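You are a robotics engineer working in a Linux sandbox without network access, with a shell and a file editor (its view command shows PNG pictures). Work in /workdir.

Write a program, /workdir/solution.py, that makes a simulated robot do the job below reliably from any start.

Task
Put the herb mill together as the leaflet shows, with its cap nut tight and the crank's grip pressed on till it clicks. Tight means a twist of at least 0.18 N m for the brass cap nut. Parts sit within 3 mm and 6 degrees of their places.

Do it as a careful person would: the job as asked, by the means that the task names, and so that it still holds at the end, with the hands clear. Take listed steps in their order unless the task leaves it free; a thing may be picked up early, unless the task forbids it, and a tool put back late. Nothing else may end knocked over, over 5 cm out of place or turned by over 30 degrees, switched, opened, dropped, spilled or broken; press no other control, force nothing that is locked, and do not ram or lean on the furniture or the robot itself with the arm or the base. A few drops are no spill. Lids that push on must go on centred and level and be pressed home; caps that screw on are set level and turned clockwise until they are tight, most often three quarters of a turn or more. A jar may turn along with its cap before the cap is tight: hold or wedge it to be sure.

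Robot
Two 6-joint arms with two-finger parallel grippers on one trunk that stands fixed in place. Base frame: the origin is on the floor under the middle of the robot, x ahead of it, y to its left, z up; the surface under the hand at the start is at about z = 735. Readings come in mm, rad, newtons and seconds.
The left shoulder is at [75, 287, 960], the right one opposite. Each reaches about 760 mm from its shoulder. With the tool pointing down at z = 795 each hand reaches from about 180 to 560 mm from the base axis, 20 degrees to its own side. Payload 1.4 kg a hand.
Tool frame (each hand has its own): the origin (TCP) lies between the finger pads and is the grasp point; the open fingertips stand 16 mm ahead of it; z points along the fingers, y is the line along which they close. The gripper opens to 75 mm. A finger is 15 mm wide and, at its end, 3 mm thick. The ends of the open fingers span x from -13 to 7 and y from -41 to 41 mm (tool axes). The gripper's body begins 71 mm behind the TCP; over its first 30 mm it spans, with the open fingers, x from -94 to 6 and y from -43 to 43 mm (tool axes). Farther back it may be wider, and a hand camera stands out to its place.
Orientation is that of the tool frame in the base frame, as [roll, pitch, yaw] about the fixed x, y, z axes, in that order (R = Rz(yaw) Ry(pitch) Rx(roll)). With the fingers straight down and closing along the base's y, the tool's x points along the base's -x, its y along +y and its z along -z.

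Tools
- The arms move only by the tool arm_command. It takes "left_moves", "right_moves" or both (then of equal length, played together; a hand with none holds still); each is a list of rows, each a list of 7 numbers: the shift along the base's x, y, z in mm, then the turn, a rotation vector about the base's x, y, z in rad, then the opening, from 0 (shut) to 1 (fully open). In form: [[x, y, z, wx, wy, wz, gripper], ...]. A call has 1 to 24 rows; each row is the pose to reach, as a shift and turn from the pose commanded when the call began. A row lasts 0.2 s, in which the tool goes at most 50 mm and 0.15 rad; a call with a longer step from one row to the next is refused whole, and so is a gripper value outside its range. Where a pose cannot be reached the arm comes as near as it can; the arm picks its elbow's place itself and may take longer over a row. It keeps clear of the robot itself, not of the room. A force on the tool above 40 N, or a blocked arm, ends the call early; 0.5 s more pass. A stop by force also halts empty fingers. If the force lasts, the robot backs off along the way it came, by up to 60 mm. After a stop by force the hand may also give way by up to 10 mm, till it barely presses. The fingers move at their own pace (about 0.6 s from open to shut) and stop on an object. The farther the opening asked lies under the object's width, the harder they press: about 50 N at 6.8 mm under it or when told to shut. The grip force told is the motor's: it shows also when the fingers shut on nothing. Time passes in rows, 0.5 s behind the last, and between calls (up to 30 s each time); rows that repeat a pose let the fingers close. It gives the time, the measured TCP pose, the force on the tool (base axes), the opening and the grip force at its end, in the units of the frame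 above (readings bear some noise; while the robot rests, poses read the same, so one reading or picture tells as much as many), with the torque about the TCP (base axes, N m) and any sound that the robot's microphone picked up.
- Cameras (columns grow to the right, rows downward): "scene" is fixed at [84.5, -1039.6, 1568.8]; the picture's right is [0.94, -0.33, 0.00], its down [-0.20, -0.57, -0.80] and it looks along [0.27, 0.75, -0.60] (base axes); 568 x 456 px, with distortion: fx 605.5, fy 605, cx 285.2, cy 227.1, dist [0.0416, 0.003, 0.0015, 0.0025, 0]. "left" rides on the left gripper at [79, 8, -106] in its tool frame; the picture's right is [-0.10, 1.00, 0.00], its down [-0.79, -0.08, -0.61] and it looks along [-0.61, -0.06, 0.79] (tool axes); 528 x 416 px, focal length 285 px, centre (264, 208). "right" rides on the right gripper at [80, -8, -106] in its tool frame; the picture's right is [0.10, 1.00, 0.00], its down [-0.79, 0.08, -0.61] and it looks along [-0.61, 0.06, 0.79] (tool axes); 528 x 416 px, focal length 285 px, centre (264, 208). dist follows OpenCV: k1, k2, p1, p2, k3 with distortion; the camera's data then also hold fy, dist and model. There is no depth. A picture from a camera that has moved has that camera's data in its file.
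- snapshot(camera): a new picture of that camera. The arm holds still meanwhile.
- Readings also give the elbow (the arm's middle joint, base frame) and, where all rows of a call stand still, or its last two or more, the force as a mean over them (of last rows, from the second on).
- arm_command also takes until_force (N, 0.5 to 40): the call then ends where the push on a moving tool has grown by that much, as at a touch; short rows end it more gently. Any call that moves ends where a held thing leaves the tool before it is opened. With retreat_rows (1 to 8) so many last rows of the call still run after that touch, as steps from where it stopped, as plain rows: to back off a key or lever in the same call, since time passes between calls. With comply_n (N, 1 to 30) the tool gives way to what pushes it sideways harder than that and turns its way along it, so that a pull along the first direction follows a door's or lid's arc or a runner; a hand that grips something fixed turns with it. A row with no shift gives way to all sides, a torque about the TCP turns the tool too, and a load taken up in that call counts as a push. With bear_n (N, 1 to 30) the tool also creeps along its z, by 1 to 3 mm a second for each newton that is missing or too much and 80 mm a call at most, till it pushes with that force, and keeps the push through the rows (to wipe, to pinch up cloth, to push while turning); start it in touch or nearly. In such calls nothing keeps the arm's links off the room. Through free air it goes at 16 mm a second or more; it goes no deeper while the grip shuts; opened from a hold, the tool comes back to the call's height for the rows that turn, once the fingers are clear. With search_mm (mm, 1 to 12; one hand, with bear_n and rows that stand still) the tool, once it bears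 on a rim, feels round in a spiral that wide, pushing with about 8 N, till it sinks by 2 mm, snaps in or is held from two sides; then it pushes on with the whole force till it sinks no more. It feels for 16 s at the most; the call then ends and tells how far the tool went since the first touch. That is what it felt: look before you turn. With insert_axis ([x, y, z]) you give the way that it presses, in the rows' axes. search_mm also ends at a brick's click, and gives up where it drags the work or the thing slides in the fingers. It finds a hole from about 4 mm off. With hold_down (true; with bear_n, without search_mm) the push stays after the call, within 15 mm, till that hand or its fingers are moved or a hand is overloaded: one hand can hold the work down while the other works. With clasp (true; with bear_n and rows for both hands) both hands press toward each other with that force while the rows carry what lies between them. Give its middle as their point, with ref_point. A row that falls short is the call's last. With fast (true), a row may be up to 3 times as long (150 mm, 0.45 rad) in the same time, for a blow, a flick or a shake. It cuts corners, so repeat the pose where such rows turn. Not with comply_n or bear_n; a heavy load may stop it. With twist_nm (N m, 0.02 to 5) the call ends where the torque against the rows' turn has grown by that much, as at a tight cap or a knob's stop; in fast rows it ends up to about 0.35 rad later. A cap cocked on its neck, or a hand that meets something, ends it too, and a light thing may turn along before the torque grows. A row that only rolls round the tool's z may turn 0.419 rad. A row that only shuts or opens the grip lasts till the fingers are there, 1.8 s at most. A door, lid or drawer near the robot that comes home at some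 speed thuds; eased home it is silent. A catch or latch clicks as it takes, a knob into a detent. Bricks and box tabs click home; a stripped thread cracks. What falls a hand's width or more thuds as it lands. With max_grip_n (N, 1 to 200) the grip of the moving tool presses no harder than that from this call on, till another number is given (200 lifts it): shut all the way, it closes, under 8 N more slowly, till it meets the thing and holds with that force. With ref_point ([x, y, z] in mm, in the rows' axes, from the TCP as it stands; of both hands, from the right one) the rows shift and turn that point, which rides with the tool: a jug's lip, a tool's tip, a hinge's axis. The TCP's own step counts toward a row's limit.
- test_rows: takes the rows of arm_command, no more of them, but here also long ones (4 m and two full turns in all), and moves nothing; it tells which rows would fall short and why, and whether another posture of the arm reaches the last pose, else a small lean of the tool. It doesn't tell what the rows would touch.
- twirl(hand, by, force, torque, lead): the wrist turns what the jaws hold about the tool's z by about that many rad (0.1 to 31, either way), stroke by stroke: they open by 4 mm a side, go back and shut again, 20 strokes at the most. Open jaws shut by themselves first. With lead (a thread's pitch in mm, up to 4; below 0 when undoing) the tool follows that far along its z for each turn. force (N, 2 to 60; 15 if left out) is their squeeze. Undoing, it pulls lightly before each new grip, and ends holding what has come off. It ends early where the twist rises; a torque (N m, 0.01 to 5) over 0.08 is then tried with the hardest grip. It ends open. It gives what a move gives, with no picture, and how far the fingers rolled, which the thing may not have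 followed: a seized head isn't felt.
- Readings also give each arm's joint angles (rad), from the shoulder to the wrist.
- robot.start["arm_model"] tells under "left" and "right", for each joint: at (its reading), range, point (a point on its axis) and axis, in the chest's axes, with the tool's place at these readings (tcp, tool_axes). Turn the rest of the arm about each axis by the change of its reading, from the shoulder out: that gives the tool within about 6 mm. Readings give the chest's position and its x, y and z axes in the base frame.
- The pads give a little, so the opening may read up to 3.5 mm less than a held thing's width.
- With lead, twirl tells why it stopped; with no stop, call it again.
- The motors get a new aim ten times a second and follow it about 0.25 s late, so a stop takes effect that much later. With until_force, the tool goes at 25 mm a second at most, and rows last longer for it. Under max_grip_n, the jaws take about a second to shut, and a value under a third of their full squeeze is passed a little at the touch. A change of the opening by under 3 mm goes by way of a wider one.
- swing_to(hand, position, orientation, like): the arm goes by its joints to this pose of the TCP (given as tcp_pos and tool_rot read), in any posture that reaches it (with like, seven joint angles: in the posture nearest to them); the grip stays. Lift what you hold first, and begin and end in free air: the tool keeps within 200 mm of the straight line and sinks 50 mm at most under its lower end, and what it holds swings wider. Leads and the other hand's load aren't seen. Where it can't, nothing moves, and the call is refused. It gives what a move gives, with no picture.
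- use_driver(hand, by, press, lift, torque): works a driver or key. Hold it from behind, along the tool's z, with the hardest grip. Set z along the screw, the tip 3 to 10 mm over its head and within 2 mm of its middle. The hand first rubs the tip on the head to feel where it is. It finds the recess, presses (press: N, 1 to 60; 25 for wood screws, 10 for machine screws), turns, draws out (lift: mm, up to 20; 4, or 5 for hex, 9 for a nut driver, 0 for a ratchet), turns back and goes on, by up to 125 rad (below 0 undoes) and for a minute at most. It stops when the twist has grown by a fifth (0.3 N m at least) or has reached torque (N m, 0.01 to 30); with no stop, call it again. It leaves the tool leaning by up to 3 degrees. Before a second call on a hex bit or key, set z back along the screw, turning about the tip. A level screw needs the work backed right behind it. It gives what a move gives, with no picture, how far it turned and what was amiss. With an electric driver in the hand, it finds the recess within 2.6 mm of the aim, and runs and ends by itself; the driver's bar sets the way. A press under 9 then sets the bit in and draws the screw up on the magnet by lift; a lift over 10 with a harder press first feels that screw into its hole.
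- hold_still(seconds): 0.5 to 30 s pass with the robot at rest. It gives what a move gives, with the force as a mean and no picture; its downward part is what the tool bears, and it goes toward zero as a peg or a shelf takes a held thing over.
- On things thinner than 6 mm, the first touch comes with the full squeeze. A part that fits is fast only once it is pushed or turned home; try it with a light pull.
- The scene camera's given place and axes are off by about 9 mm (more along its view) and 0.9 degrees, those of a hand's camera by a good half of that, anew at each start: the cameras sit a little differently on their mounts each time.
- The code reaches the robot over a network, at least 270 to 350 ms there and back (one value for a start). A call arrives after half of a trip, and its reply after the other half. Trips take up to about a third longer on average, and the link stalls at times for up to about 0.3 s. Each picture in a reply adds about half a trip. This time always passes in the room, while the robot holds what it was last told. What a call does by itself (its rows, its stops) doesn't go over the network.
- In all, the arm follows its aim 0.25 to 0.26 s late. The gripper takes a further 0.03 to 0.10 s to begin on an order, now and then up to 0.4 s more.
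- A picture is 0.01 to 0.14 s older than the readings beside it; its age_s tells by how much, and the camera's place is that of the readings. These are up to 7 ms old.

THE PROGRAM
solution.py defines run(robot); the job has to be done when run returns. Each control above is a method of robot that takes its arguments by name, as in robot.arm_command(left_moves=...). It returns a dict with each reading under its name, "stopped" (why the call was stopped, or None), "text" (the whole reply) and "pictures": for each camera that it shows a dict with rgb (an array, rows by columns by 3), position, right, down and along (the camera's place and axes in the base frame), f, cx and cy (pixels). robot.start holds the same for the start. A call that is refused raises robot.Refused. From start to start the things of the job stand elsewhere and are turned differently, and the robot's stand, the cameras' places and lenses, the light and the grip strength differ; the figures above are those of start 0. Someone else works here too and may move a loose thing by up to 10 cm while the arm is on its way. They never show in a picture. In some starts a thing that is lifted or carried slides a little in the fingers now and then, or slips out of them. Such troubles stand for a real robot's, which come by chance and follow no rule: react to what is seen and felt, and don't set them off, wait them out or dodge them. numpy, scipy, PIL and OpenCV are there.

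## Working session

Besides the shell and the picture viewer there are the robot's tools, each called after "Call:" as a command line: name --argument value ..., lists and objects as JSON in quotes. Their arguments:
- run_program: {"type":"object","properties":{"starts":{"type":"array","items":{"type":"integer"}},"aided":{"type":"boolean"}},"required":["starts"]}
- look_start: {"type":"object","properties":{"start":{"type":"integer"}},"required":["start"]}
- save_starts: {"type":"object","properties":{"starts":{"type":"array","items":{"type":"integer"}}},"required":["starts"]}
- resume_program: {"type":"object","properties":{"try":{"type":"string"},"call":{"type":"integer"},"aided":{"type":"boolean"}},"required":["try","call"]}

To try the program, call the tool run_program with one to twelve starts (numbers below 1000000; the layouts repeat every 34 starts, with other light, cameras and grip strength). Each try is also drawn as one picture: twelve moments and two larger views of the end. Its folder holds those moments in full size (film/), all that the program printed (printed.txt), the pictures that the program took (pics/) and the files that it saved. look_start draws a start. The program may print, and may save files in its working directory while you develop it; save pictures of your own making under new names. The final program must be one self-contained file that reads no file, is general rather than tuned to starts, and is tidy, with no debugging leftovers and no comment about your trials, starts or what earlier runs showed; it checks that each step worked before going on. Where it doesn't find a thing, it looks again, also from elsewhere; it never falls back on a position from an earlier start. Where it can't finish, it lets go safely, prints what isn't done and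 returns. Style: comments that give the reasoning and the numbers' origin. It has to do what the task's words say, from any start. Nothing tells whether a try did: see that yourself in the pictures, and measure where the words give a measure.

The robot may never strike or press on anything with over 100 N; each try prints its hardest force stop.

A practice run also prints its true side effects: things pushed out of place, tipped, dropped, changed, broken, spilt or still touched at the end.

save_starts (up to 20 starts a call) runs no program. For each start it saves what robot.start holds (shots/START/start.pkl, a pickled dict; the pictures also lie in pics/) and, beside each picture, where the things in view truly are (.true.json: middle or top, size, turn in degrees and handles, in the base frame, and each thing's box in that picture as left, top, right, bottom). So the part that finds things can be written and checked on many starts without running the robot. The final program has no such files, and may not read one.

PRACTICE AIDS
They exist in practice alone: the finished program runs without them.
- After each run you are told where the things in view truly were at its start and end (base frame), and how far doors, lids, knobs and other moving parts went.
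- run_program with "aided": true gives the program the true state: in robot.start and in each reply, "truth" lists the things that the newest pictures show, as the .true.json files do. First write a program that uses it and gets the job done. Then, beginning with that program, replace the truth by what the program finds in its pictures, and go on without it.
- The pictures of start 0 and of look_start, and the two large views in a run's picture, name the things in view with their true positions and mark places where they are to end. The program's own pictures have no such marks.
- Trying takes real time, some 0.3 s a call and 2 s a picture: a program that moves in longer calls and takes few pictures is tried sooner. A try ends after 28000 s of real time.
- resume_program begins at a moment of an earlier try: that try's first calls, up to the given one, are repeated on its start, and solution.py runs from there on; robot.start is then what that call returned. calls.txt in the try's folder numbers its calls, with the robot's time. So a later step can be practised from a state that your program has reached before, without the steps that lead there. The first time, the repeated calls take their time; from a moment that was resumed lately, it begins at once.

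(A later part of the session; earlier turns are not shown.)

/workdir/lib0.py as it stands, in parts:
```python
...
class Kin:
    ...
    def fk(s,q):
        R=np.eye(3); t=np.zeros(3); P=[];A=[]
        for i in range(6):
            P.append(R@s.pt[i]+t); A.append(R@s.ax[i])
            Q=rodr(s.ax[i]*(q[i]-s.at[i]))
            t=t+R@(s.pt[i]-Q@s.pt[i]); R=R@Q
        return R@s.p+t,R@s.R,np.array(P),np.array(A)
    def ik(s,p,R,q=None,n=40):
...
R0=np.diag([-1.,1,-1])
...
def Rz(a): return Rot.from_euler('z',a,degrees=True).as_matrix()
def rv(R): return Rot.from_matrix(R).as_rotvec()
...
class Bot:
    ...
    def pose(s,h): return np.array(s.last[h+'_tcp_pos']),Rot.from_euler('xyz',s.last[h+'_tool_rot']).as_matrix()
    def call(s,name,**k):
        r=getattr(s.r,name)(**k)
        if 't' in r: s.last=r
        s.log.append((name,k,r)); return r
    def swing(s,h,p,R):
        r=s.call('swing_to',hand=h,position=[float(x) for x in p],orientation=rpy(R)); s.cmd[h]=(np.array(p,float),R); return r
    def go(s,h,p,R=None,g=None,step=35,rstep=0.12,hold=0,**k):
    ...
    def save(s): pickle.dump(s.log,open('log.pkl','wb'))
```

View /workdir/v/c.png

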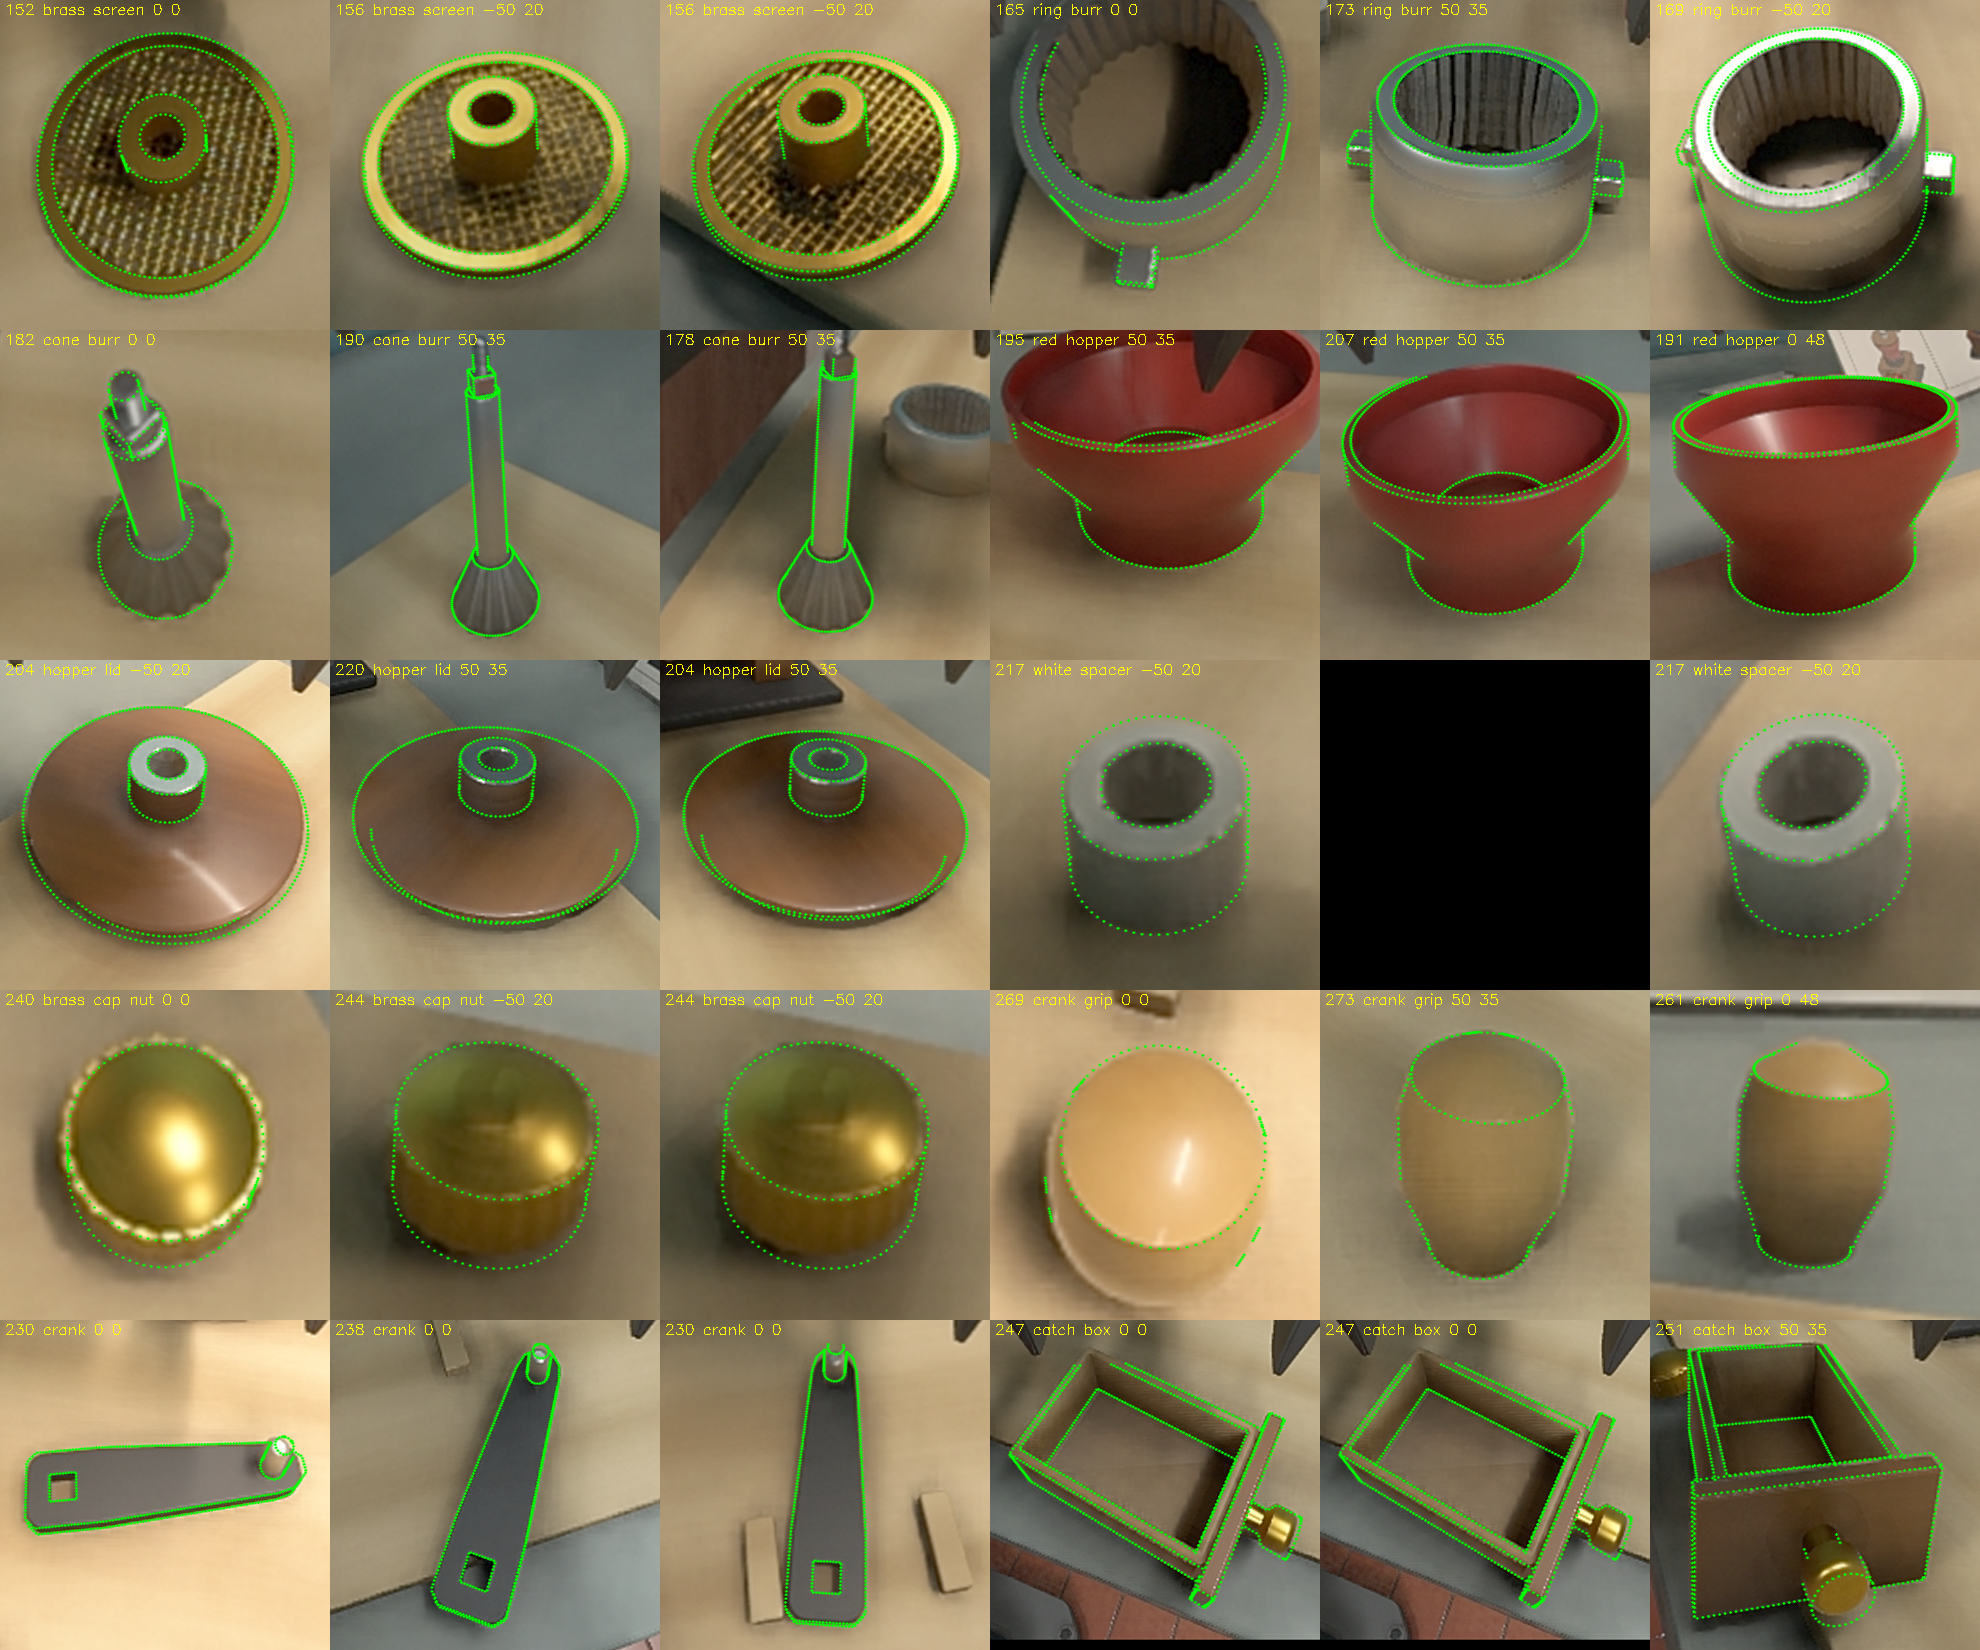

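```bash
cd /workdir; { cat lib0.py; cat <<'E'
def run(robot):
    B=Bot(robot); np.set_printoptions(precision=2,suppress=True,linewidth=200)
    B.swing('left',[250,400,1000],R0); B.swing('right',[250,-400,1000],R0)
    rng=np.random.default_rng(0)
    for h,c,yaw in (('left',[400,330,800.],10),('right',[400,-300,800.],0)):
        K=B.K[h]; c=np.array(c); R=Rz(yaw)@R0
        def qq(p,R): return K.ik(p,R,q=np.array(B.last[h+'_joint angles'])[[0,1,3,4,5,6]])[0]
        def qm(): return qq(*B.pose(h))
        def send(qs,**k):
            p0,Rc=B.cmd[h]; rows=[]
            for q in qs:
                p,R_=K.fk(q)[:2]; rows.append([float(v) for v in np.r_[p-p0,rv(R_@Rc.T),B.g[h]]])
            B.cmd[h]=(p,R_); return B.call('arm_command',**{h+'_moves':rows},**k)
        B.swing(h,c+[0,0,100],R); B.go(h,c+[0,0,60],R,g=0,hold=3)
        F=np.array([5.5,18,14,9,9,9])/1000
        for trial in range(5):
            p=c+[0,0,60]+rng.uniform(-25,25,3); q=qq(p,R); B.go(h,p,R); a=(q-qm())*1000
            amp=np.linspace(1.6,0.5,12)*(-1)**np.arange(12)
            send([q+F*k for k in amp]+[q]); print('dither',a,(q-qm())*1000,B.pose(h)[0]-p)
        for trial in range(4):
            p=c+[0,0,60]+rng.uniform(-25,25,3); q=qq(p,R); B.go(h,p,R); a=(q-qm())*1000
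            amp=np.repeat(np.linspace(1.5,0.5,11)*(-1)**np.arange(11),2)
            send([q+F*k for k in amp]+[q]); print('dither2',a,(q-qm())*1000,B.pose(h)[0]-p)
        for trial in range(4):
            p=c+[0,0,60]+rng.uniform(-25,25,3); q=qq(p,R); B.go(h,p,R); qc=q.copy()
            for it in range(6):
                m=qm(); e=q-m; u=qc-m
                print(' servo',it,e*1000,u*1000,B.pose(h)[0]-p)
                s=np.sign(e); qc=np.where(np.abs(e)>0.0005,q+s*np.maximum(s*u,0.7*F),qc)
                send([qc,qc])
        B.go(h,c+[0,0,-25],R,hold=1)
        for z in list(range(772,734,-4))+list(range(740,772,8)):
            p=np.r_[c[:2],z]; r=B.go(h,p,R,hold=2); m=B.pose(h)
            print('press',z,m[0]-p,np.degrees(rv(m[1]@R.T)),(qq(p,R)-qm())*1000,r[h+'_force'],r[h+'_moment'])
            if r[h+'_force'][2]>25: break
        print(qm(),K.fk(qm())[2])
        B.go(h,c+[0,0,150],R)
    B.save()
E
} > solution.py
```

```text
(no output)
```

Call:
run_program --starts '[26]'

```text
start 26: the program ran to its end; ended at 228 s after 130 calls; force stops 0; side effects: none; picture: runs/008_start26/film.png
truly, at the start (base frame, mm): mill body middle [315.0, -78.0, 786.0], turned -178.0 degrees; brass screen middle [240.0, 76.0, 751.0], turned 2.0 degrees; ring burr middle [406.0, 193.0, 759.0], turned 113.0 degrees; cone burr middle [190.0, -25.0, 799.0], turned 0.0 degrees; red hopper middle [268.0, 325.0, 768.0], turned -72.0 degrees; hopper lid middle [484.0, 43.0, 754.0], turned -60.0 degrees; white spacer middle [316.0, 174.0, 751.0], turned 115.0 degrees; crank middle [200.0, -353.0, 761.0], turned -69.0 degrees; catch box middle [324.0, -449.0, 763.0], turned -169.0 degrees; brass cap nut middle [281.0, -329.0, 754.0],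 turned -28.0 degrees; crank grip middle [419.0, -167.0, 762.0], turned -145.0 degrees; mill work board middle [313.0, -87.0, 745.0], turned -91.0 degrees; mill leaflet middle [711.0, -67.0, 868.0], turned -95.0 degrees
truly, at the end (base frame, mm): mill body middle [315.0, -78.0, 786.0], turned -178.0 degrees; brass screen middle [240.0, 76.0, 751.0], turned 2.0 degrees; ring burr middle [406.0, 193.0, 759.0], turned 113.0 degrees; cone burr middle [190.0, -25.0, 799.0], turned 0.0 degrees; red hopper middle [268.0, 325.0, 768.0], turned -72.0 degrees; hopper lid middle [484.0, 43.0, 754.0], turned -60.0 degrees; white spacer middle [316.0, 174.0, 751.0], turned 115.0 degrees; crank middle [200.0, -353.0, 761.0], turned -69.0 degrees; catch box middle [324.0, -449.0, 763.0], turned -169.0 degrees; brass cap nut middle [281.0, -329.0, 754.0], turned -28.0 degrees; crank grip middle [419.0, -167.0, 762.0], turned -145.0 degrees; mill work board middle [313.0, -87.0, 745.0], turned -91.0 degrees; mill leaflet middle [711.0, -67.0, 868.0], turned -95.0 degrees
truly, parts that move: door lever turns from 0 (shut) to 40 (open) degrees: -0 at the start, -0 to -0 on the way, -0 at the end
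55]
 servo 1 [-0.89  5.74  7.77 -6.59 -3.68  2.7 ] [ -0.89  -6.86 -13.7    6.47   2.62  -3.6 ] [ 1.24 -0.41  3.65]
 servo 2 [-0.51 -1.05  7.08 -4.03  1.56 -0.92] [ -4.36  11.55  16.88 -10.33  -4.74   5.38] [1.14 0.49 1.25]
 servo 3 [-0.2   0.63 -7.46  1.7  -6.51 -0.79] [ -4.56 -11.97   9.42  -8.63  -0.21  -7.09] [-1.86 -1.01 -1.35]
 servo 4 [ 0.79 -2.52  2.69 -9.18  1.73  0.2 ] [-3.57 10.08 -7.11 -2.88 -4.57 -6.89] [-1.56 -0.01  0.15]
 servo 5 [-2.4   0.44 -2.48 -0.01 -0.38  3.2 ] [  1.45 -12.16   7.32  -6.31   5.92  -3.89] [-0.76  0.59 -0.35]
press 772 [3.6 2.6 4.5] [-0.09 -0.57 -0.44] [ -6.55   7.46  10.81  -8.27  -1.81 -14.11] [-0.6, -0.2, 1.1] [0.0, 0.02, -0.03]
press 768 [4.4 2.2 5.6] [-0.09 -0.8  -0.44] [ -5.56  11.25  10.49  -7.77  -1.78 -13.15] [0.2, 0.8, 1.1] [0.0, 0.04, -0.03]
press 764 [3.9 1.3 5.6] [-0.09 -0.69 -0.38] [-3.34 11.39  9.91 -9.32 -1.71 -9.93] [0.3, 0.5, 2.2] [0.0, 0.05, -0.03]
press 760 [4.2 1.4 5.3] [-0.09 -0.69 -0.38] [ -3.59   9.84  11.15  -8.97  -1.78 -10.15] [0.9, 0.1, 1.3] [0.03, 0.06, -0.03]
press 756 [3.5 1.2 5.5] [-0.09 -0.69 -0.38] [-3.08 12.83  6.9  -7.74 -1.71 -9.68] [0.7, 0.7, 1.7] [-0.03, 0.02, -0.02]
press 752 [4.  1.1 6.8] [-0.09 -0.8  -0.38] [-2.83 16.36  7.46 -9.83 -1.72 -9.42] [-0.7, 0.0, 4.0] [-0.02, 0.05, -0.04]
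press 748 [ 4.1  1.3 10.6] [-0.09 -0.8  -0.38] [ -3.35  25.63   9.7  -21.34  -1.73  -9.94] [0.6, 0.7, 5.3] [-0.06, 0.07, 0.01]
press 744 [ 4.   1.1 14.3] [-0.09 -0.8  -0.38] [ -2.83  35.36  10.56 -31.93  -1.72  -9.42] [-0.1, 0.2, 7.3] [-0.06, 0.06, -0.05]
press 740 [ 4.   1.2 18.2] [ 0.03 -0.8  -0.38] [ -2.15  45.43  11.82 -43.26   0.46  -8.74] [-0.6, 0.6, 10.0] [-0.06, 0.04, -0.03]
press 736 [ 4.   1.2 21.9] [ 0.03 -0.8  -0.38] [ -2.15  55.13  12.75 -53.89   0.47  -8.74] [-2.7, 0.0, 13.1] [-0.03, 0.04, -0.04]
press 740 [ 4.   1.2 18.1] [ 0.03 -0.8  -0.38] [ -2.15  45.17  11.79 -42.97   0.47  -8.74] [-3.3, 0.1, 10.1] [-0.01, 0.01, -0.05]
press 748 [ 4.1  1.2 10.6] [ 0.03 -0.8  -0.38] [ -2.14  25.63   9.69 -21.31   0.47  -8.74] [-1.7, 0.0, 5.7] [-0.07, -0.01, -0.01]
press 756 [3.9 1.  3.1] [ 0.03 -0.69 -0.38] [-1.63  5.76  7.64 -1.38  0.43 -8.2 ] [-0.2, 1.6, 1.4] [-0.02, -0.01, -0.02]
press 764 [-1.   1.1 -3.4] [-0.03  0.4  -0.21] [ -2.68 -10.96   1.44   2.53  -0.51  -6.26] [0.8, 1.0, -2.1] [-0.02, -0.03, -0.02]
[0.   0.7  1.8  0.65 1.57 0.01] [[  59.88 -299.92  919.1 ]
 [  79.89 -299.89  960.  ]
 [ 250.46 -299.39 1161.51]
 [ 444.71 -298.9  1000.51]
 [ 483.69 -298.84  926.27]
 [ 443.87 -298.95  891.31]]
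```

```bash
cd /workdir; cat runs/008*/printed.txt | head -92
```

```text
dither [ 3.17 13.79  4.52 -4.58 -3.    6.12] [ 2.27 -2.45  1.87 -2.49 -0.09  5.21] [-0.35  1.01 -0.35]
dither [ -0.62 -15.54   8.4    9.15   0.53  -2.68] [ 0.62 -0.76 -0.33  1.08  0.59  0.56] [ 0.07  0.14 -0.34]
dither [  3.08  12.63 -13.76  -5.94  -0.28   5.02] [-0.17 -1.62 -3.53  6.15  1.55  2.78] [ 0.17 -0.17 -1.48]
dither [ -2.23  11.8  -15.41  -0.35   1.77  -2.29] [-2.83 -3.48 -2.9   4.36  0.67  2.11] [-0.25 -1.09 -1.94]
dither [ -0.61 -14.05  -9.68   5.56   0.84   4.36] [-2.28 -3.64  0.   -1.65 -0.9   2.67] [-0.77 -0.58 -1.18]
dither2 [ -6.66 -14.23   9.62  -6.33   1.96  -9.71] [ 1.22  1.24  0.26 -4.46  1.66  1.16] [-0.88  0.04  0.63]
dither2 [ 3.97  4.47 19.73 -8.18  0.35  6.92] [ 2.19 -8.12  2.89  0.24  1.01  0.13] [ 0.01  0.57 -2.02]
dither2 [ -3.44 -16.68  -7.81   3.37  -0.43  -6.49] [-0.87 -4.01 -1.8  -2.17  1.99 -0.92] [-1.41 -0.83 -1.46]
dither2 [ 1.51 15.07 -9.38  4.34  0.68  1.46] [-2.51 -0.37  2.81 -2.46  0.59 -5.56] [ 0.33 -1.18  0.54]
 servo 0 [ -2.04  14.29 -12.37  -6.92   0.92  -7.11] [ -2.04  14.29 -12.37  -6.92   0.92  -7.11] [-4.04 -1.68  2.78]
 servo 1 [0.94 1.32 0.63 0.02 0.47 2.87] [ -2.91  15.61 -11.74  -6.9    6.77  -4.23] [0.26 0.42 0.58]
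 servo 2 [-3.43 -0.52 -8.73  7.09 -1.47 -3.49] [ 0.42 15.09  1.07  0.17  4.83  2.81] [-0.94 -1.28 -2.22]
 servo 3 [ 1.71 -0.95  1.42 -9.4   2.11  1.65] [ -2.14 -13.55  -8.38  -3.1   -4.19  -4.65] [-1.94  0.12  0.38]
 servo 4 [-3.69  0.62 -1.96  3.25 -0.72 -1.76] [  0.16 -12.94   7.84  -3.05   5.58   4.54] [ 0.36 -1.28 -0.32]
 servo 5 [ 0.65 -1.81  0.25 -3.42  1.86  4.59] [-3.2  10.79 -9.55  2.88 -4.44 -1.71] [-0.94  0.02 -0.42]
 servo 0 [  7.19 -18.33  13.41 -11.02   1.89  11.14] [  7.19 -18.33  13.41 -11.02   1.89  11.14] [-0.52  2.65 -3.05]
 servo 1 [-1.64  1.87 -6.33  6.43  0.2  -4.71] [  5.55 -16.46   7.08  -4.59   6.5    6.43] [-0.32 -0.85 -0.85]
 servo 2 [ 2.52 -0.22 -0.84 -4.13 -1.15  4.46] [ -1.33  12.38 -10.64   2.17   5.15  -1.84] [-1.42  1.15 -0.05]
 servo 3 [-2.68 -2.56  4.35 -1.88 -0.41 -0.74] [ 1.17 10.04 -6.28 -8.18 -6.71  5.56] [ 0.78 -0.85  0.05]
 servo 4 [ 0.68 -1.87  1.07  0.72 -0.41  0.61] [ -3.17 -14.47  10.87  -7.46  -6.71  -5.69] [ 0.28  0.35 -0.45]
 servo 5 [-2.01 -0.22 -4.68 -1.97  2.23 -0.07] [  1.84 -14.69   6.19   4.33  -4.07   6.23] [-2.02 -1.25 -0.85]
 servo 0 [ -5.17  -0.02 -18.03  11.09   1.13  -1.23] [ -5.17  -0.02 -18.03  11.09   1.13  -1.23] [-3.17 -2.37 -3.91]
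 servo 1 [ 1.86 -1.2   9.11 -7.88  0.59  1.8 ] [-3.31 -1.2  -8.92  3.21  6.89 -4.5 ] [0.93 0.73 1.69]
 servo 2 [-2.49  1.   -3.4   4.43  0.44 -0.55] [  1.36 -11.6    6.4   -1.87   7.32   5.75] [ 0.13 -0.97 -0.51]
 servo 3 [ 0.83 -0.57 -3.5  -1.12 -2.22  2.77] [ -3.02  12.03 -13.3    5.18   4.66  -3.53] [-1.57  0.63 -0.81]
 servo 4 [-4.58  1.14  0.32  3.55  0.2  -0.64] [ -0.73 -11.46 -12.98  -2.75  -6.1    5.66] [ 1.23 -1.57  0.29]
 servo 5 [-0.03 -1.16  6.86 -3.77 -0.74 -0.08] [-3.88 11.44 -6.44  2.53 -7.04 -6.38] [1.23 0.23 1.09]
 servo 0 [ -0.05 -21.77  -4.79   3.52   1.25  -2.1 ] [ -0.05 -21.77  -4.79   3.52   1.25  -2.1 ] [-2.39 -0.67 -8.1 ]
 servo 1 [-1.59  0.98  6.73 -5.87 -3.64  1.35] [ -1.59 -20.79  -3.07   0.43   2.66  -4.95] [0.71 0.23 1.9 ]
 servo 2 [ 2.42 -3.11  5.09 -0.02  1.54  1.36] [-1.43  9.49 14.89 -6.32 -4.76  7.66] [ 1.21  0.83 -0.  ]
 servo 3 [ -2.88  -2.03 -10.66   7.51  -3.43  -4.94] [  0.97 -14.63   4.23   1.21   2.87   2.72] [-1.59 -0.87 -3.1 ]
 servo 4 [ 2.75 -2.77  6.27 -3.46  5.59  8.69] [ -1.1  -17.4   -3.53   2.84  -0.71   2.39] [0.81 0.53 0.5 ]
 servo 5 [-2.19 -0.94 -2.62  8.44 -1.74 -4.24] [  1.66 -18.35   7.18   2.14   4.56   2.06] [ 1.21 -0.47 -1.2 ]
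press 772 [3.9 0.  4.5] [-0.05 -0.94 -0.23] [-0.39 11.84  4.23  0.15  2.41  3.56] [0.7, 0.2, 1.5] [0.01, 0.01, -0.02]
press 768 [4.1 0.1 4.3] [-0.02 -1.05 -0.11] [-0.02 12.39  2.46  3.33  2.26  1.91] [-0.3, 0.5, 2.0] [-0.03, 0.02, 0.01]
press 764 [3.5 0.  5.5] [-0.03 -1.05 -0.23] [-0.36 17.35 -0.38  1.23  2.27  3.6 ] [0.3, 0.4, 1.2] [-0.03, 0.02, -0.03]
press 760 [3.1 0.2 5.2] [-0.04 -0.94 -0.11] [ 0.55 16.13 -0.24  0.29  2.42  2.48] [-0.7, 0.1, 1.8] [0.01, 0.04, -0.01]
press 756 [3.6 0.4 4.9] [-0.02 -1.05 -0.11] [ 0.87 15.67 -0.54  3.03  2.28  2.8 ] [0.8, 0.3, 1.2] [-0.03, 0.02, -0.05]
press 752 [3.1 0.1 5.2] [-0.02 -1.05 -0.11] [ 0.23 18.11 -3.55  3.59  2.26  2.16] [0.5, 0.8, 0.9] [-0.04, 0.04, -0.01]
press 748 [3.5 0.4 5.1] [-0.02 -1.05 -0.11] [ 0.89 16.78 -1.64  3.02  2.29  2.82] [0.4, 0.1, 1.6] [-0.01, 0.03, 0.0]
press 744 [3.5 0.4 6.8] [-0.01 -1.11 -0.11] [ 0.86 22.25 -2.77 -0.28  2.18  2.81] [0.4, 1.0, 3.4] [-0.02, 0.03, -0.01]
press 740 [ 3.5  0.4 10.6] [-0.01 -1.11 -0.11] [  0.86  32.02  -1.51 -11.31   2.18   2.81] [-1.9, -0.5, 7.0] [0.0, -0.03, -0.02]
press 736 [ 3.5  0.5 14.4] [-0.01 -1.11 -0.11] [  1.12  41.89  -0.44 -22.26   2.18   3.07] [-2.0, 0.9, 7.7] [-0.04, 0.0, 0.01]
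press 740 [ 3.5  0.5 10.6] [-0.01 -1.11 -0.11] [  1.12  31.99  -1.46 -11.34   2.18   3.07] [-1.3, -0.7, 5.8] [-0.01, -0.03, -0.04]
press 748 [3.5 0.4 2.9] [-0.03 -0.99 -0.11] [ 0.93 10.63 -1.59  8.12  2.36  2.86] [-0.2, 0.3, 3.1] [0.03, -0.05, -0.06]
press 756 [-3.1 -0.4 -3.5] [-0.18  0.49 -0.11] [ 0.49 -6.95 -7.27  5.33  2.23  2.44] [-1.2, -0.8, -1.2] [-0.05, -0.01, -0.01]
press 764 [-6.  -0.8 -8.5] [-0.19  1.3  -0.11] [ -0.28 -21.69  -8.59   7.29   1.14   1.68] [0.6, 0.7, -2.5] [0.0, -0.02, -0.02]
[-0.1   0.72  1.81  0.64  1.57  0.08] [[  60.12  300.08  919.1 ]
 [  80.    301.95  960.  ]
 [ 252.42  318.9  1159.16]
 [ 442.78  337.43  994.76]
 [ 480.44  341.19  919.87]
 [ 440.33  337.18  885.48]]
dither [ 5.76 -2.92  1.37 -1.46  1.6   7.35] [-0.61 -2.22 -0.58 -0.2   0.44 -1.2 ] [-0.49  0.32 -0.79]
dither [ -7.12  14.73 -15.35   9.61  -0.3   -8.72] [-0.1   3.44 -6.74  0.26  1.53  0.49] [-1.82  0.3  -0.18]
dither [ -7.12  14.92 -18.1   10.12   0.6   -7.53] [-0.16 -4.14  1.01  1.05  1.52  1.43] [ 0.19  0.24 -1.26]
dither [  5.62 -10.31   4.84  -4.43   2.98   7.21] [-2.27 -0.7  -0.54  3.2  -0.68 -0.68] [ 0.5   0.67 -0.45]
dither [ 3.77 14.38  4.07 -4.44  0.92  3.19] [ 1.8  -3.16 -5.01  1.17  0.92  2.2 ] [-1.87 -0.62 -1.93]
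dither2 [ -1.48 -14.3   -7.27   6.49  -0.15   2.1 ] [-1.59 -3.7   6.1  -4.62  3.5   0.  ] [0.59 1.09 0.18]
dither2 [  6.65  12.67 -15.62  -2.25   3.39   7.05] [ 0.68 -4.43 -1.42 -3.17 -0.9   0.08] [-1.82 -0.33 -1.6 ]
dither2 [ -5.99 -18.96   9.15  -6.21   0.04  -5.41] [-3.14 -3.81 -5.69  4.55 -1.77 -3.73] [-1.33  0.97 -2.44]
dither2 [  7.55 -12.14 -18.54  13.63  -0.97   6.96] [-0.16 -3.07 -4.13  2.12  0.28 -0.75] [-1.12  0.17 -1.9 ]
 servo 0 [  4.99 -13.12   6.95  -3.79   2.11   5.57] [  4.99 -13.12   6.95  -3.79   2.11   5.57] [ 0.12 -1.51 -2.56]
 servo 1 [ 0.03 -2.53 -2.95 -1.59 -0.2   1.61] [  5.01 -15.65   6.85  -7.89   6.1    7.91] [-1.68 -0.21 -1.26]
 servo 2 [ 0.77  1.66  0.74  4.57  0.13 -2.84] [  5.75 -13.98  -9.06  -3.33   6.43   5.08] [ 1.52 -0.01  0.44]
 servo 3 [-0.13  0.79 -5.91  1.86 -3.43  4.46] [ 5.62 13.39  3.89  8.16  2.87 -1.84] [-1.48 -0.81 -0.96]
 servo 4 [ 0.12 -3.35 -3.41 -2.06  4.12 -1.48] [  5.87  10.04 -13.21   6.1   -2.18   4.82] [-2.08  0.59 -1.56]
 servo 5 [-0.08 -1.25  4.16  1.12  1.35  3.51] [  5.68 -13.85  -9.06  -5.18   7.65  -2.79] [1.52 0.19 0.34]
 servo 0 [ -8.55 -12.51 -16.05   5.49  -1.02  -6.95] [ -8.55 -12.51 -16.05   5.49  -1.02  -6.95] [-4.97  2.74 -7.06]
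 servo 1 [ 3.51 -0.68  5.65 -0.98  3.53  3.11] [ -5.03 -13.28 -10.39   5.32  -2.77  -3.84] [ 1.53 -0.66  0.94]
 servo 2 [-2.94  0.57 -4.35  1.62 -5.54 -5.54] [  0.91 -12.71   5.45  -4.68   0.76   0.76] [-0.97  0.24 -0.76]
 servo 3 [ 1.93  0.31 -5.    1.72  3.65 -1.67] [ -1.92  12.91 -14.8    8.02  -2.65  -7.97] [-1.17  0.04 -0.96]
 servo 4 [-2.11 -2.83  3.48 -2.72 -1.56 -0.52] [  1.74   9.77 -11.31   5.3    4.74  -8.49] [ 0.23  0.44 -0.06]
 servo 5 [ 0.07 -0.36 -3.89  4.2  -0.59  0.67] [ -3.78 -12.96   5.91  -2.1   -6.89  -7.82] [-0.27 -0.16 -1.06]
 servo 0 [  6.08  12.49 -10.62  -1.9    0.41   4.49] [  6.08  12.49 -10.62  -1.9    0.41   4.49] [-2.62 -2.33  2.01]
 servo 1 [-1.25 -6.84  4.09 -2.26  0.72 -2.84] [ 4.84  5.76 -6.53 -8.56  0.72  3.46] [ 0.08  0.67 -1.29]
 servo 2 [ 2.68 -2.95 -3.04  3.86 -1.46 -0.91] [ -1.17 -15.55   6.76  -4.7    4.84  -7.21] [-0.32 -1.13 -1.69]
 servo 3 [-1.79  2.64 -3.18  0.53  0.6  -0.2 ] [  2.06 -12.91 -12.98   6.83  -5.7   -7.41] [-0.72  0.67  0.21]
 servo 4 [ 2.34 -0.46  0.78 -2.45 -1.48  3.93] [ -1.51  12.14 -12.2    4.38   4.82  -3.28] [-0.32 -1.23  0.11]
 servo 5 [-1.89 -4.75 -2.16  3.9   0.6  -3.47] [ 1.96  7.85  7.64 -2.4  -5.7   2.83] [-0.32  0.87 -2.09]
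 servo 0 [ -0.24  -5.6  -21.46  13.07   1.89  -5.83] [ -0.24  -5.6  -21.46  13.07   1.89  -5.83] [-4.06  0.59 -6.55]
 servo 1 [-0.89  5.74  7.77 -6.59 -3.68  2.7 ] [ -0.89  -6.86 -13.7    6.47   2.62  -3.6 ] [ 1.24 -0.41  3.65]
 servo 2 [-0.51 -1.05  7.08 -4.03  1.56 -0.92] [ -4.36  11.55  16.88 -10.33  -4.74   5.38] [1.14 0.49 1.25]
 servo 3 [-0.2   0.63 -7.46  1.7  -6.51 -0.79] [ -4.56 -11.97   9.42  -8.63  -0.21  -7.09] [-1.86 -1.01 -1.35]
 servo 4 [ 0.79 -2.52  2.69 -9.18  1.73  0.2 ] [-3.57 10.08 -7.11 -2.88 -4.57 -6.89] [-1.56 -0.01  0.15]
 servo 5 [-2.4   0.44 -2.48 -0.01 -0.38  3.2 ] [  1.45 -12.16   7.32  -6.31   5.92  -3.89] [-0.76  0.59 -0.35]
press 772 [3.6 2.6 4.5] [-0.09 -0.57 -0.44] [ -6.55   7.46  10.81  -8.27  -1.81 -14.11] [-0.6, -0.2, 1.1] [0.0, 0.02, -0.03]
press 768 [4.4 2.2 5.6] [-0.09 -0.8  -0.44] [ -5.56  11.25  10.49  -7.77  -1.78 -13.15] [0.2, 0.8, 1.1] [0.0, 0.04, -0.03]
press 764 [3.9 1.3 5.6] [-0.09 -0.69 -0.38] [-3.34 11.39  9.91 -9.32 -1.71 -9.93] [0.3, 0.5, 2.2] [0.0, 0.05, -0.03]
press 760 [4.2 1.4 5.3] [-0.09 -0.69 -0.38] [ -3.59   9.84  11.15  -8.97  -1.78 -10.15] [0.9, 0.1, 1.3] [0.03, 0.06, -0.03]
press 756 [3.5 1.2 5.5] [-0.09 -0.69 -0.38] [-3.08 12.83  6.9  -7.74 -1.71 -9.68] [0.7, 0.7, 1.7] [-0.03, 0.02, -0.02]
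press 752 [4.  1.1 6.8] [-0.09 -0.8  -0.38] [-2.83 16.36  7.46 -9.83 -1.72 -9.42] [-0.7, 0.0, 4.0] [-0.02, 0.05, -0.04]
```

```bash
cd /workdir; ls; ls src runs; cat lib0.py; cat kin.py
```

```text
cal.pkl
dfit.py
dv.py
kin.py
lib0.py
m2.py
m3.py
m4.py
m5.py
m_mill.py
mos.py
pics
runs
shots
solution.py
src
start0
tab.py
v
runs:
003_start26
004_start26
005_start1
005_start7
006_start14
006_start21
006_start33
007_start33
008_start26

src:
a_geom.py
b_shape.py
import numpy as np, pickle
from scipy.spatial.transform import Rotation as Rot
def rodr(v):
    return Rot.from_rotvec(v).as_matrix()
class Kin:
    def __init__(s,m,chest,axes):
        k=[0,1,3,4,5,6]
        A=np.array(axes).T
        s.at=np.array(m['at'])[k]; s.rng=np.array(m['range'])[k]
        s.pt=np.array(m['point'])[k]@A.T+chest; ax=np.array(m['axis'])[k]@A.T; s.ax=ax/np.linalg.norm(ax,axis=1)[:,None]
        s.p=A@np.array(m['tcp'])+chest; s.R=A@np.array(m['tool_axes']).T
    def fk(s,q):
        R=np.eye(3); t=np.zeros(3); P=[];A=[]
        for i in range(6):
            P.append(R@s.pt[i]+t); A.append(R@s.ax[i])
            Q=rodr(s.ax[i]*(q[i]-s.at[i]))
            t=t+R@(s.pt[i]-Q@s.pt[i]); R=R@Q
        return R@s.p+t,R@s.R,np.array(P),np.array(A)
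    def ik(s,p,R,q=None,n=40):
        q=np.array(s.at if q is None else q,float)
        for _ in range(n):
            pp,RR,P,A=s.fk(q)
            e=np.r_[p-pp,200*Rot.from_matrix(R@RR.T).as_rotvec()]
            if np.abs(e).max()<0.05: break
            J=np.vstack([np.cross(A,pp-P).T,200*A.T])
            d=np.linalg.solve(J.T@J+100*np.eye(6),J.T@e)
            d*=min(1,0.4/np.abs(d).max())
            q=np.clip(q+d,s.rng[:,0],s.rng[:,1])
        return q,np.linalg.norm(e)
R0=np.diag([-1.,1,-1])
def rpy(R): return [float(v) for v in Rot.from_matrix(R).as_euler('xyz')]
def Ry(a): return Rot.from_euler('y',a,degrees=True).as_matrix()
def Rz(a): return Rot.from_euler('z',a,degrees=True).as_matrix()
def rv(R): return Rot.from_matrix(R).as_rotvec()
CAM={'left':np.array([79,8,-106.]),'right':np.array([80,-8,-106.])}
BASE={'left':np.array([60,300.]),'right':np.array([60,-300.])}
class Bot:
    def __init__(s,robot):
        s.r=robot; d=robot.start; s.last=d; s.log=[]
        s.K={h:Kin(d['arm_model'][h],np.array(d['chest position']),d['chest axes']) for h in CAM}
        s.cmd={h:s.pose(h) for h in CAM}; s.g={h:1.0 for h in CAM}
        s.log.append(('start',{},d))
    def pose(s,h): return np.array(s.last[h+'_tcp_pos']),Rot.from_euler('xyz',s.last[h+'_tool_rot']).as_matrix()
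    def call(s,name,**k):
        r=getattr(s.r,name)(**k)
        if 't' in r: s.last=r
        s.log.append((name,k,r)); return r
    def swing(s,h,p,R):
        r=s.call('swing_to',hand=h,position=[float(x) for x in p],orientation=rpy(R)); s.cmd[h]=(np.array(p,float),R); return r
    def go(s,h,p,R=None,g=None,step=35,rstep=0.12,hold=0,**k):
        p0,Rc=s.cmd[h]; p=np.array(p,float)
        if R is None: R=Rc
        if g is not None: s.g[h]=g
        w=rv(R@Rc.T); n=int(max(1,np.ceil(max(np.linalg.norm(p-p0)/step,np.linalg.norm(w)/rstep))))
        if n+hold>24:
            s.go(h,(p+p0)/2,rodr(w/2)@Rc,None,step,rstep); return s.go(h,p,R,None,step,rstep,hold,**k)
        rows=[[float(v) for v in np.r_[(p-p0)*i/n,w*i/n,s.g[h]]] for i in list(range(1,n+1))+[n]*hold]
        r=s.call('arm_command',**{h+'_moves':rows},**k); s.cmd[h]=(p,R)
        odd=[f'{a}: {b}' for a,b in r.items() if 'reach' in a or 'short' in a or 'sound' in a or 'heard' in a]
        if r['stopped'] or odd: print('!!',r['stopped'],odd)
        return r
    def snap(s,h,tag=''):
        r=s.call('snapshot',camera=h); s.log[-1][1]['tag']=tag; return r
    def ok(s,h,p,R):
        az=np.arctan2(*(p[:2]-BASE[h])[::-1])
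        q,e=s.K[h].ik(p,R,q=[az if h=='right' else -az,0.5,1.5,1,1.57,0])
        return e<0.5
    def save(s): pickle.dump(s.log,open('log.pkl','wb'))
import numpy as np, pickle
from scipy.spatial.transform import Rotation as Rot
def rodr(v):
    return Rot.from_rotvec(v).as_matrix()
class Kin:
    def __init__(s,m,chest,axes):
        k=[0,1,3,4,5,6]
        A=np.array(axes).T
        s.at=np.array(m['at'])[k]; s.rng=np.array(m['range'])[k]
        s.pt=np.array(m['point'])[k]@A.T+chest; ax=np.array(m['axis'])[k]@A.T; s.ax=ax/np.linalg.norm(ax,axis=1)[:,None]
        s.p=A@np.array(m['tcp'])+chest; s.R=A@np.array(m['tool_axes']).T
    def fk(s,q):
        R=np.eye(3); t=np.zeros(3); P=[];A=[]
        for i in range(6):
            P.append(R@s.pt[i]+t); A.append(R@s.ax[i])
            Q=rodr(s.ax[i]*(q[i]-s.at[i]))
            t=t+R@(s.pt[i]-Q@s.pt[i]); R=R@Q
        return R@s.p+t,R@s.R,np.array(P),np.array(A)
    def ik(s,p,R,q=None,n=40):
        q=np.array(s.at if q is None else q,float)
        for _ in range(n):
            pp,RR,P,A=s.fk(q)
            e=np.r_[p-pp,200*Rot.from_matrix(R@RR.T).as_rotvec()]
            if np.abs(e).max()<0.05: break
            J=np.vstack([np.cross(A,pp-P).T,200*A.T])
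            d=np.linalg.solve(J.T@J+100*np.eye(6),J.T@e)
            d*=min(1,0.4/np.abs(d).max())
            q=np.clip(q+d,s.rng[:,0],s.rng[:,1])
        return q,np.linalg.norm(e)
if __name__=='__main__':
    np.set_printoptions(precision=3,suppress=True,linewidth=200)
    d=pickle.load(open('shots/26/start.pkl','rb'))
    R0=np.diag([-1.,1,-1])
    for h in ('left','right'):
        K=Kin(d['arm_model'][h],np.array(d['chest position']),d['chest axes'])
        p,R,P,A=K.fk(np.zeros(6)); print(h,p,R,P,A,sep='\n')
    print(K.fk([0.251,0.876,1.183,0.553,1.7,0.215])[0])
    for z in (760,850,930,1000):
        print('z',z)
        for y in range(300,-600,-100):
            row=''
            for x in range(150,760,30):
                best='.'
                for pit in (0,10,20,30,45):
                    az=np.arctan2(y+300,x-60)
                    q,e=K.ik(np.array([x,y,z]),rodr([0,0,az])@rodr([0,-np.radians(pit),0])@R0,q=[az,0.5,1.5,1,1.57,0])
                    if e<0.5: best=str(pit//10); break
                row+=best+' '
            print(y,row,sep='\t')
```

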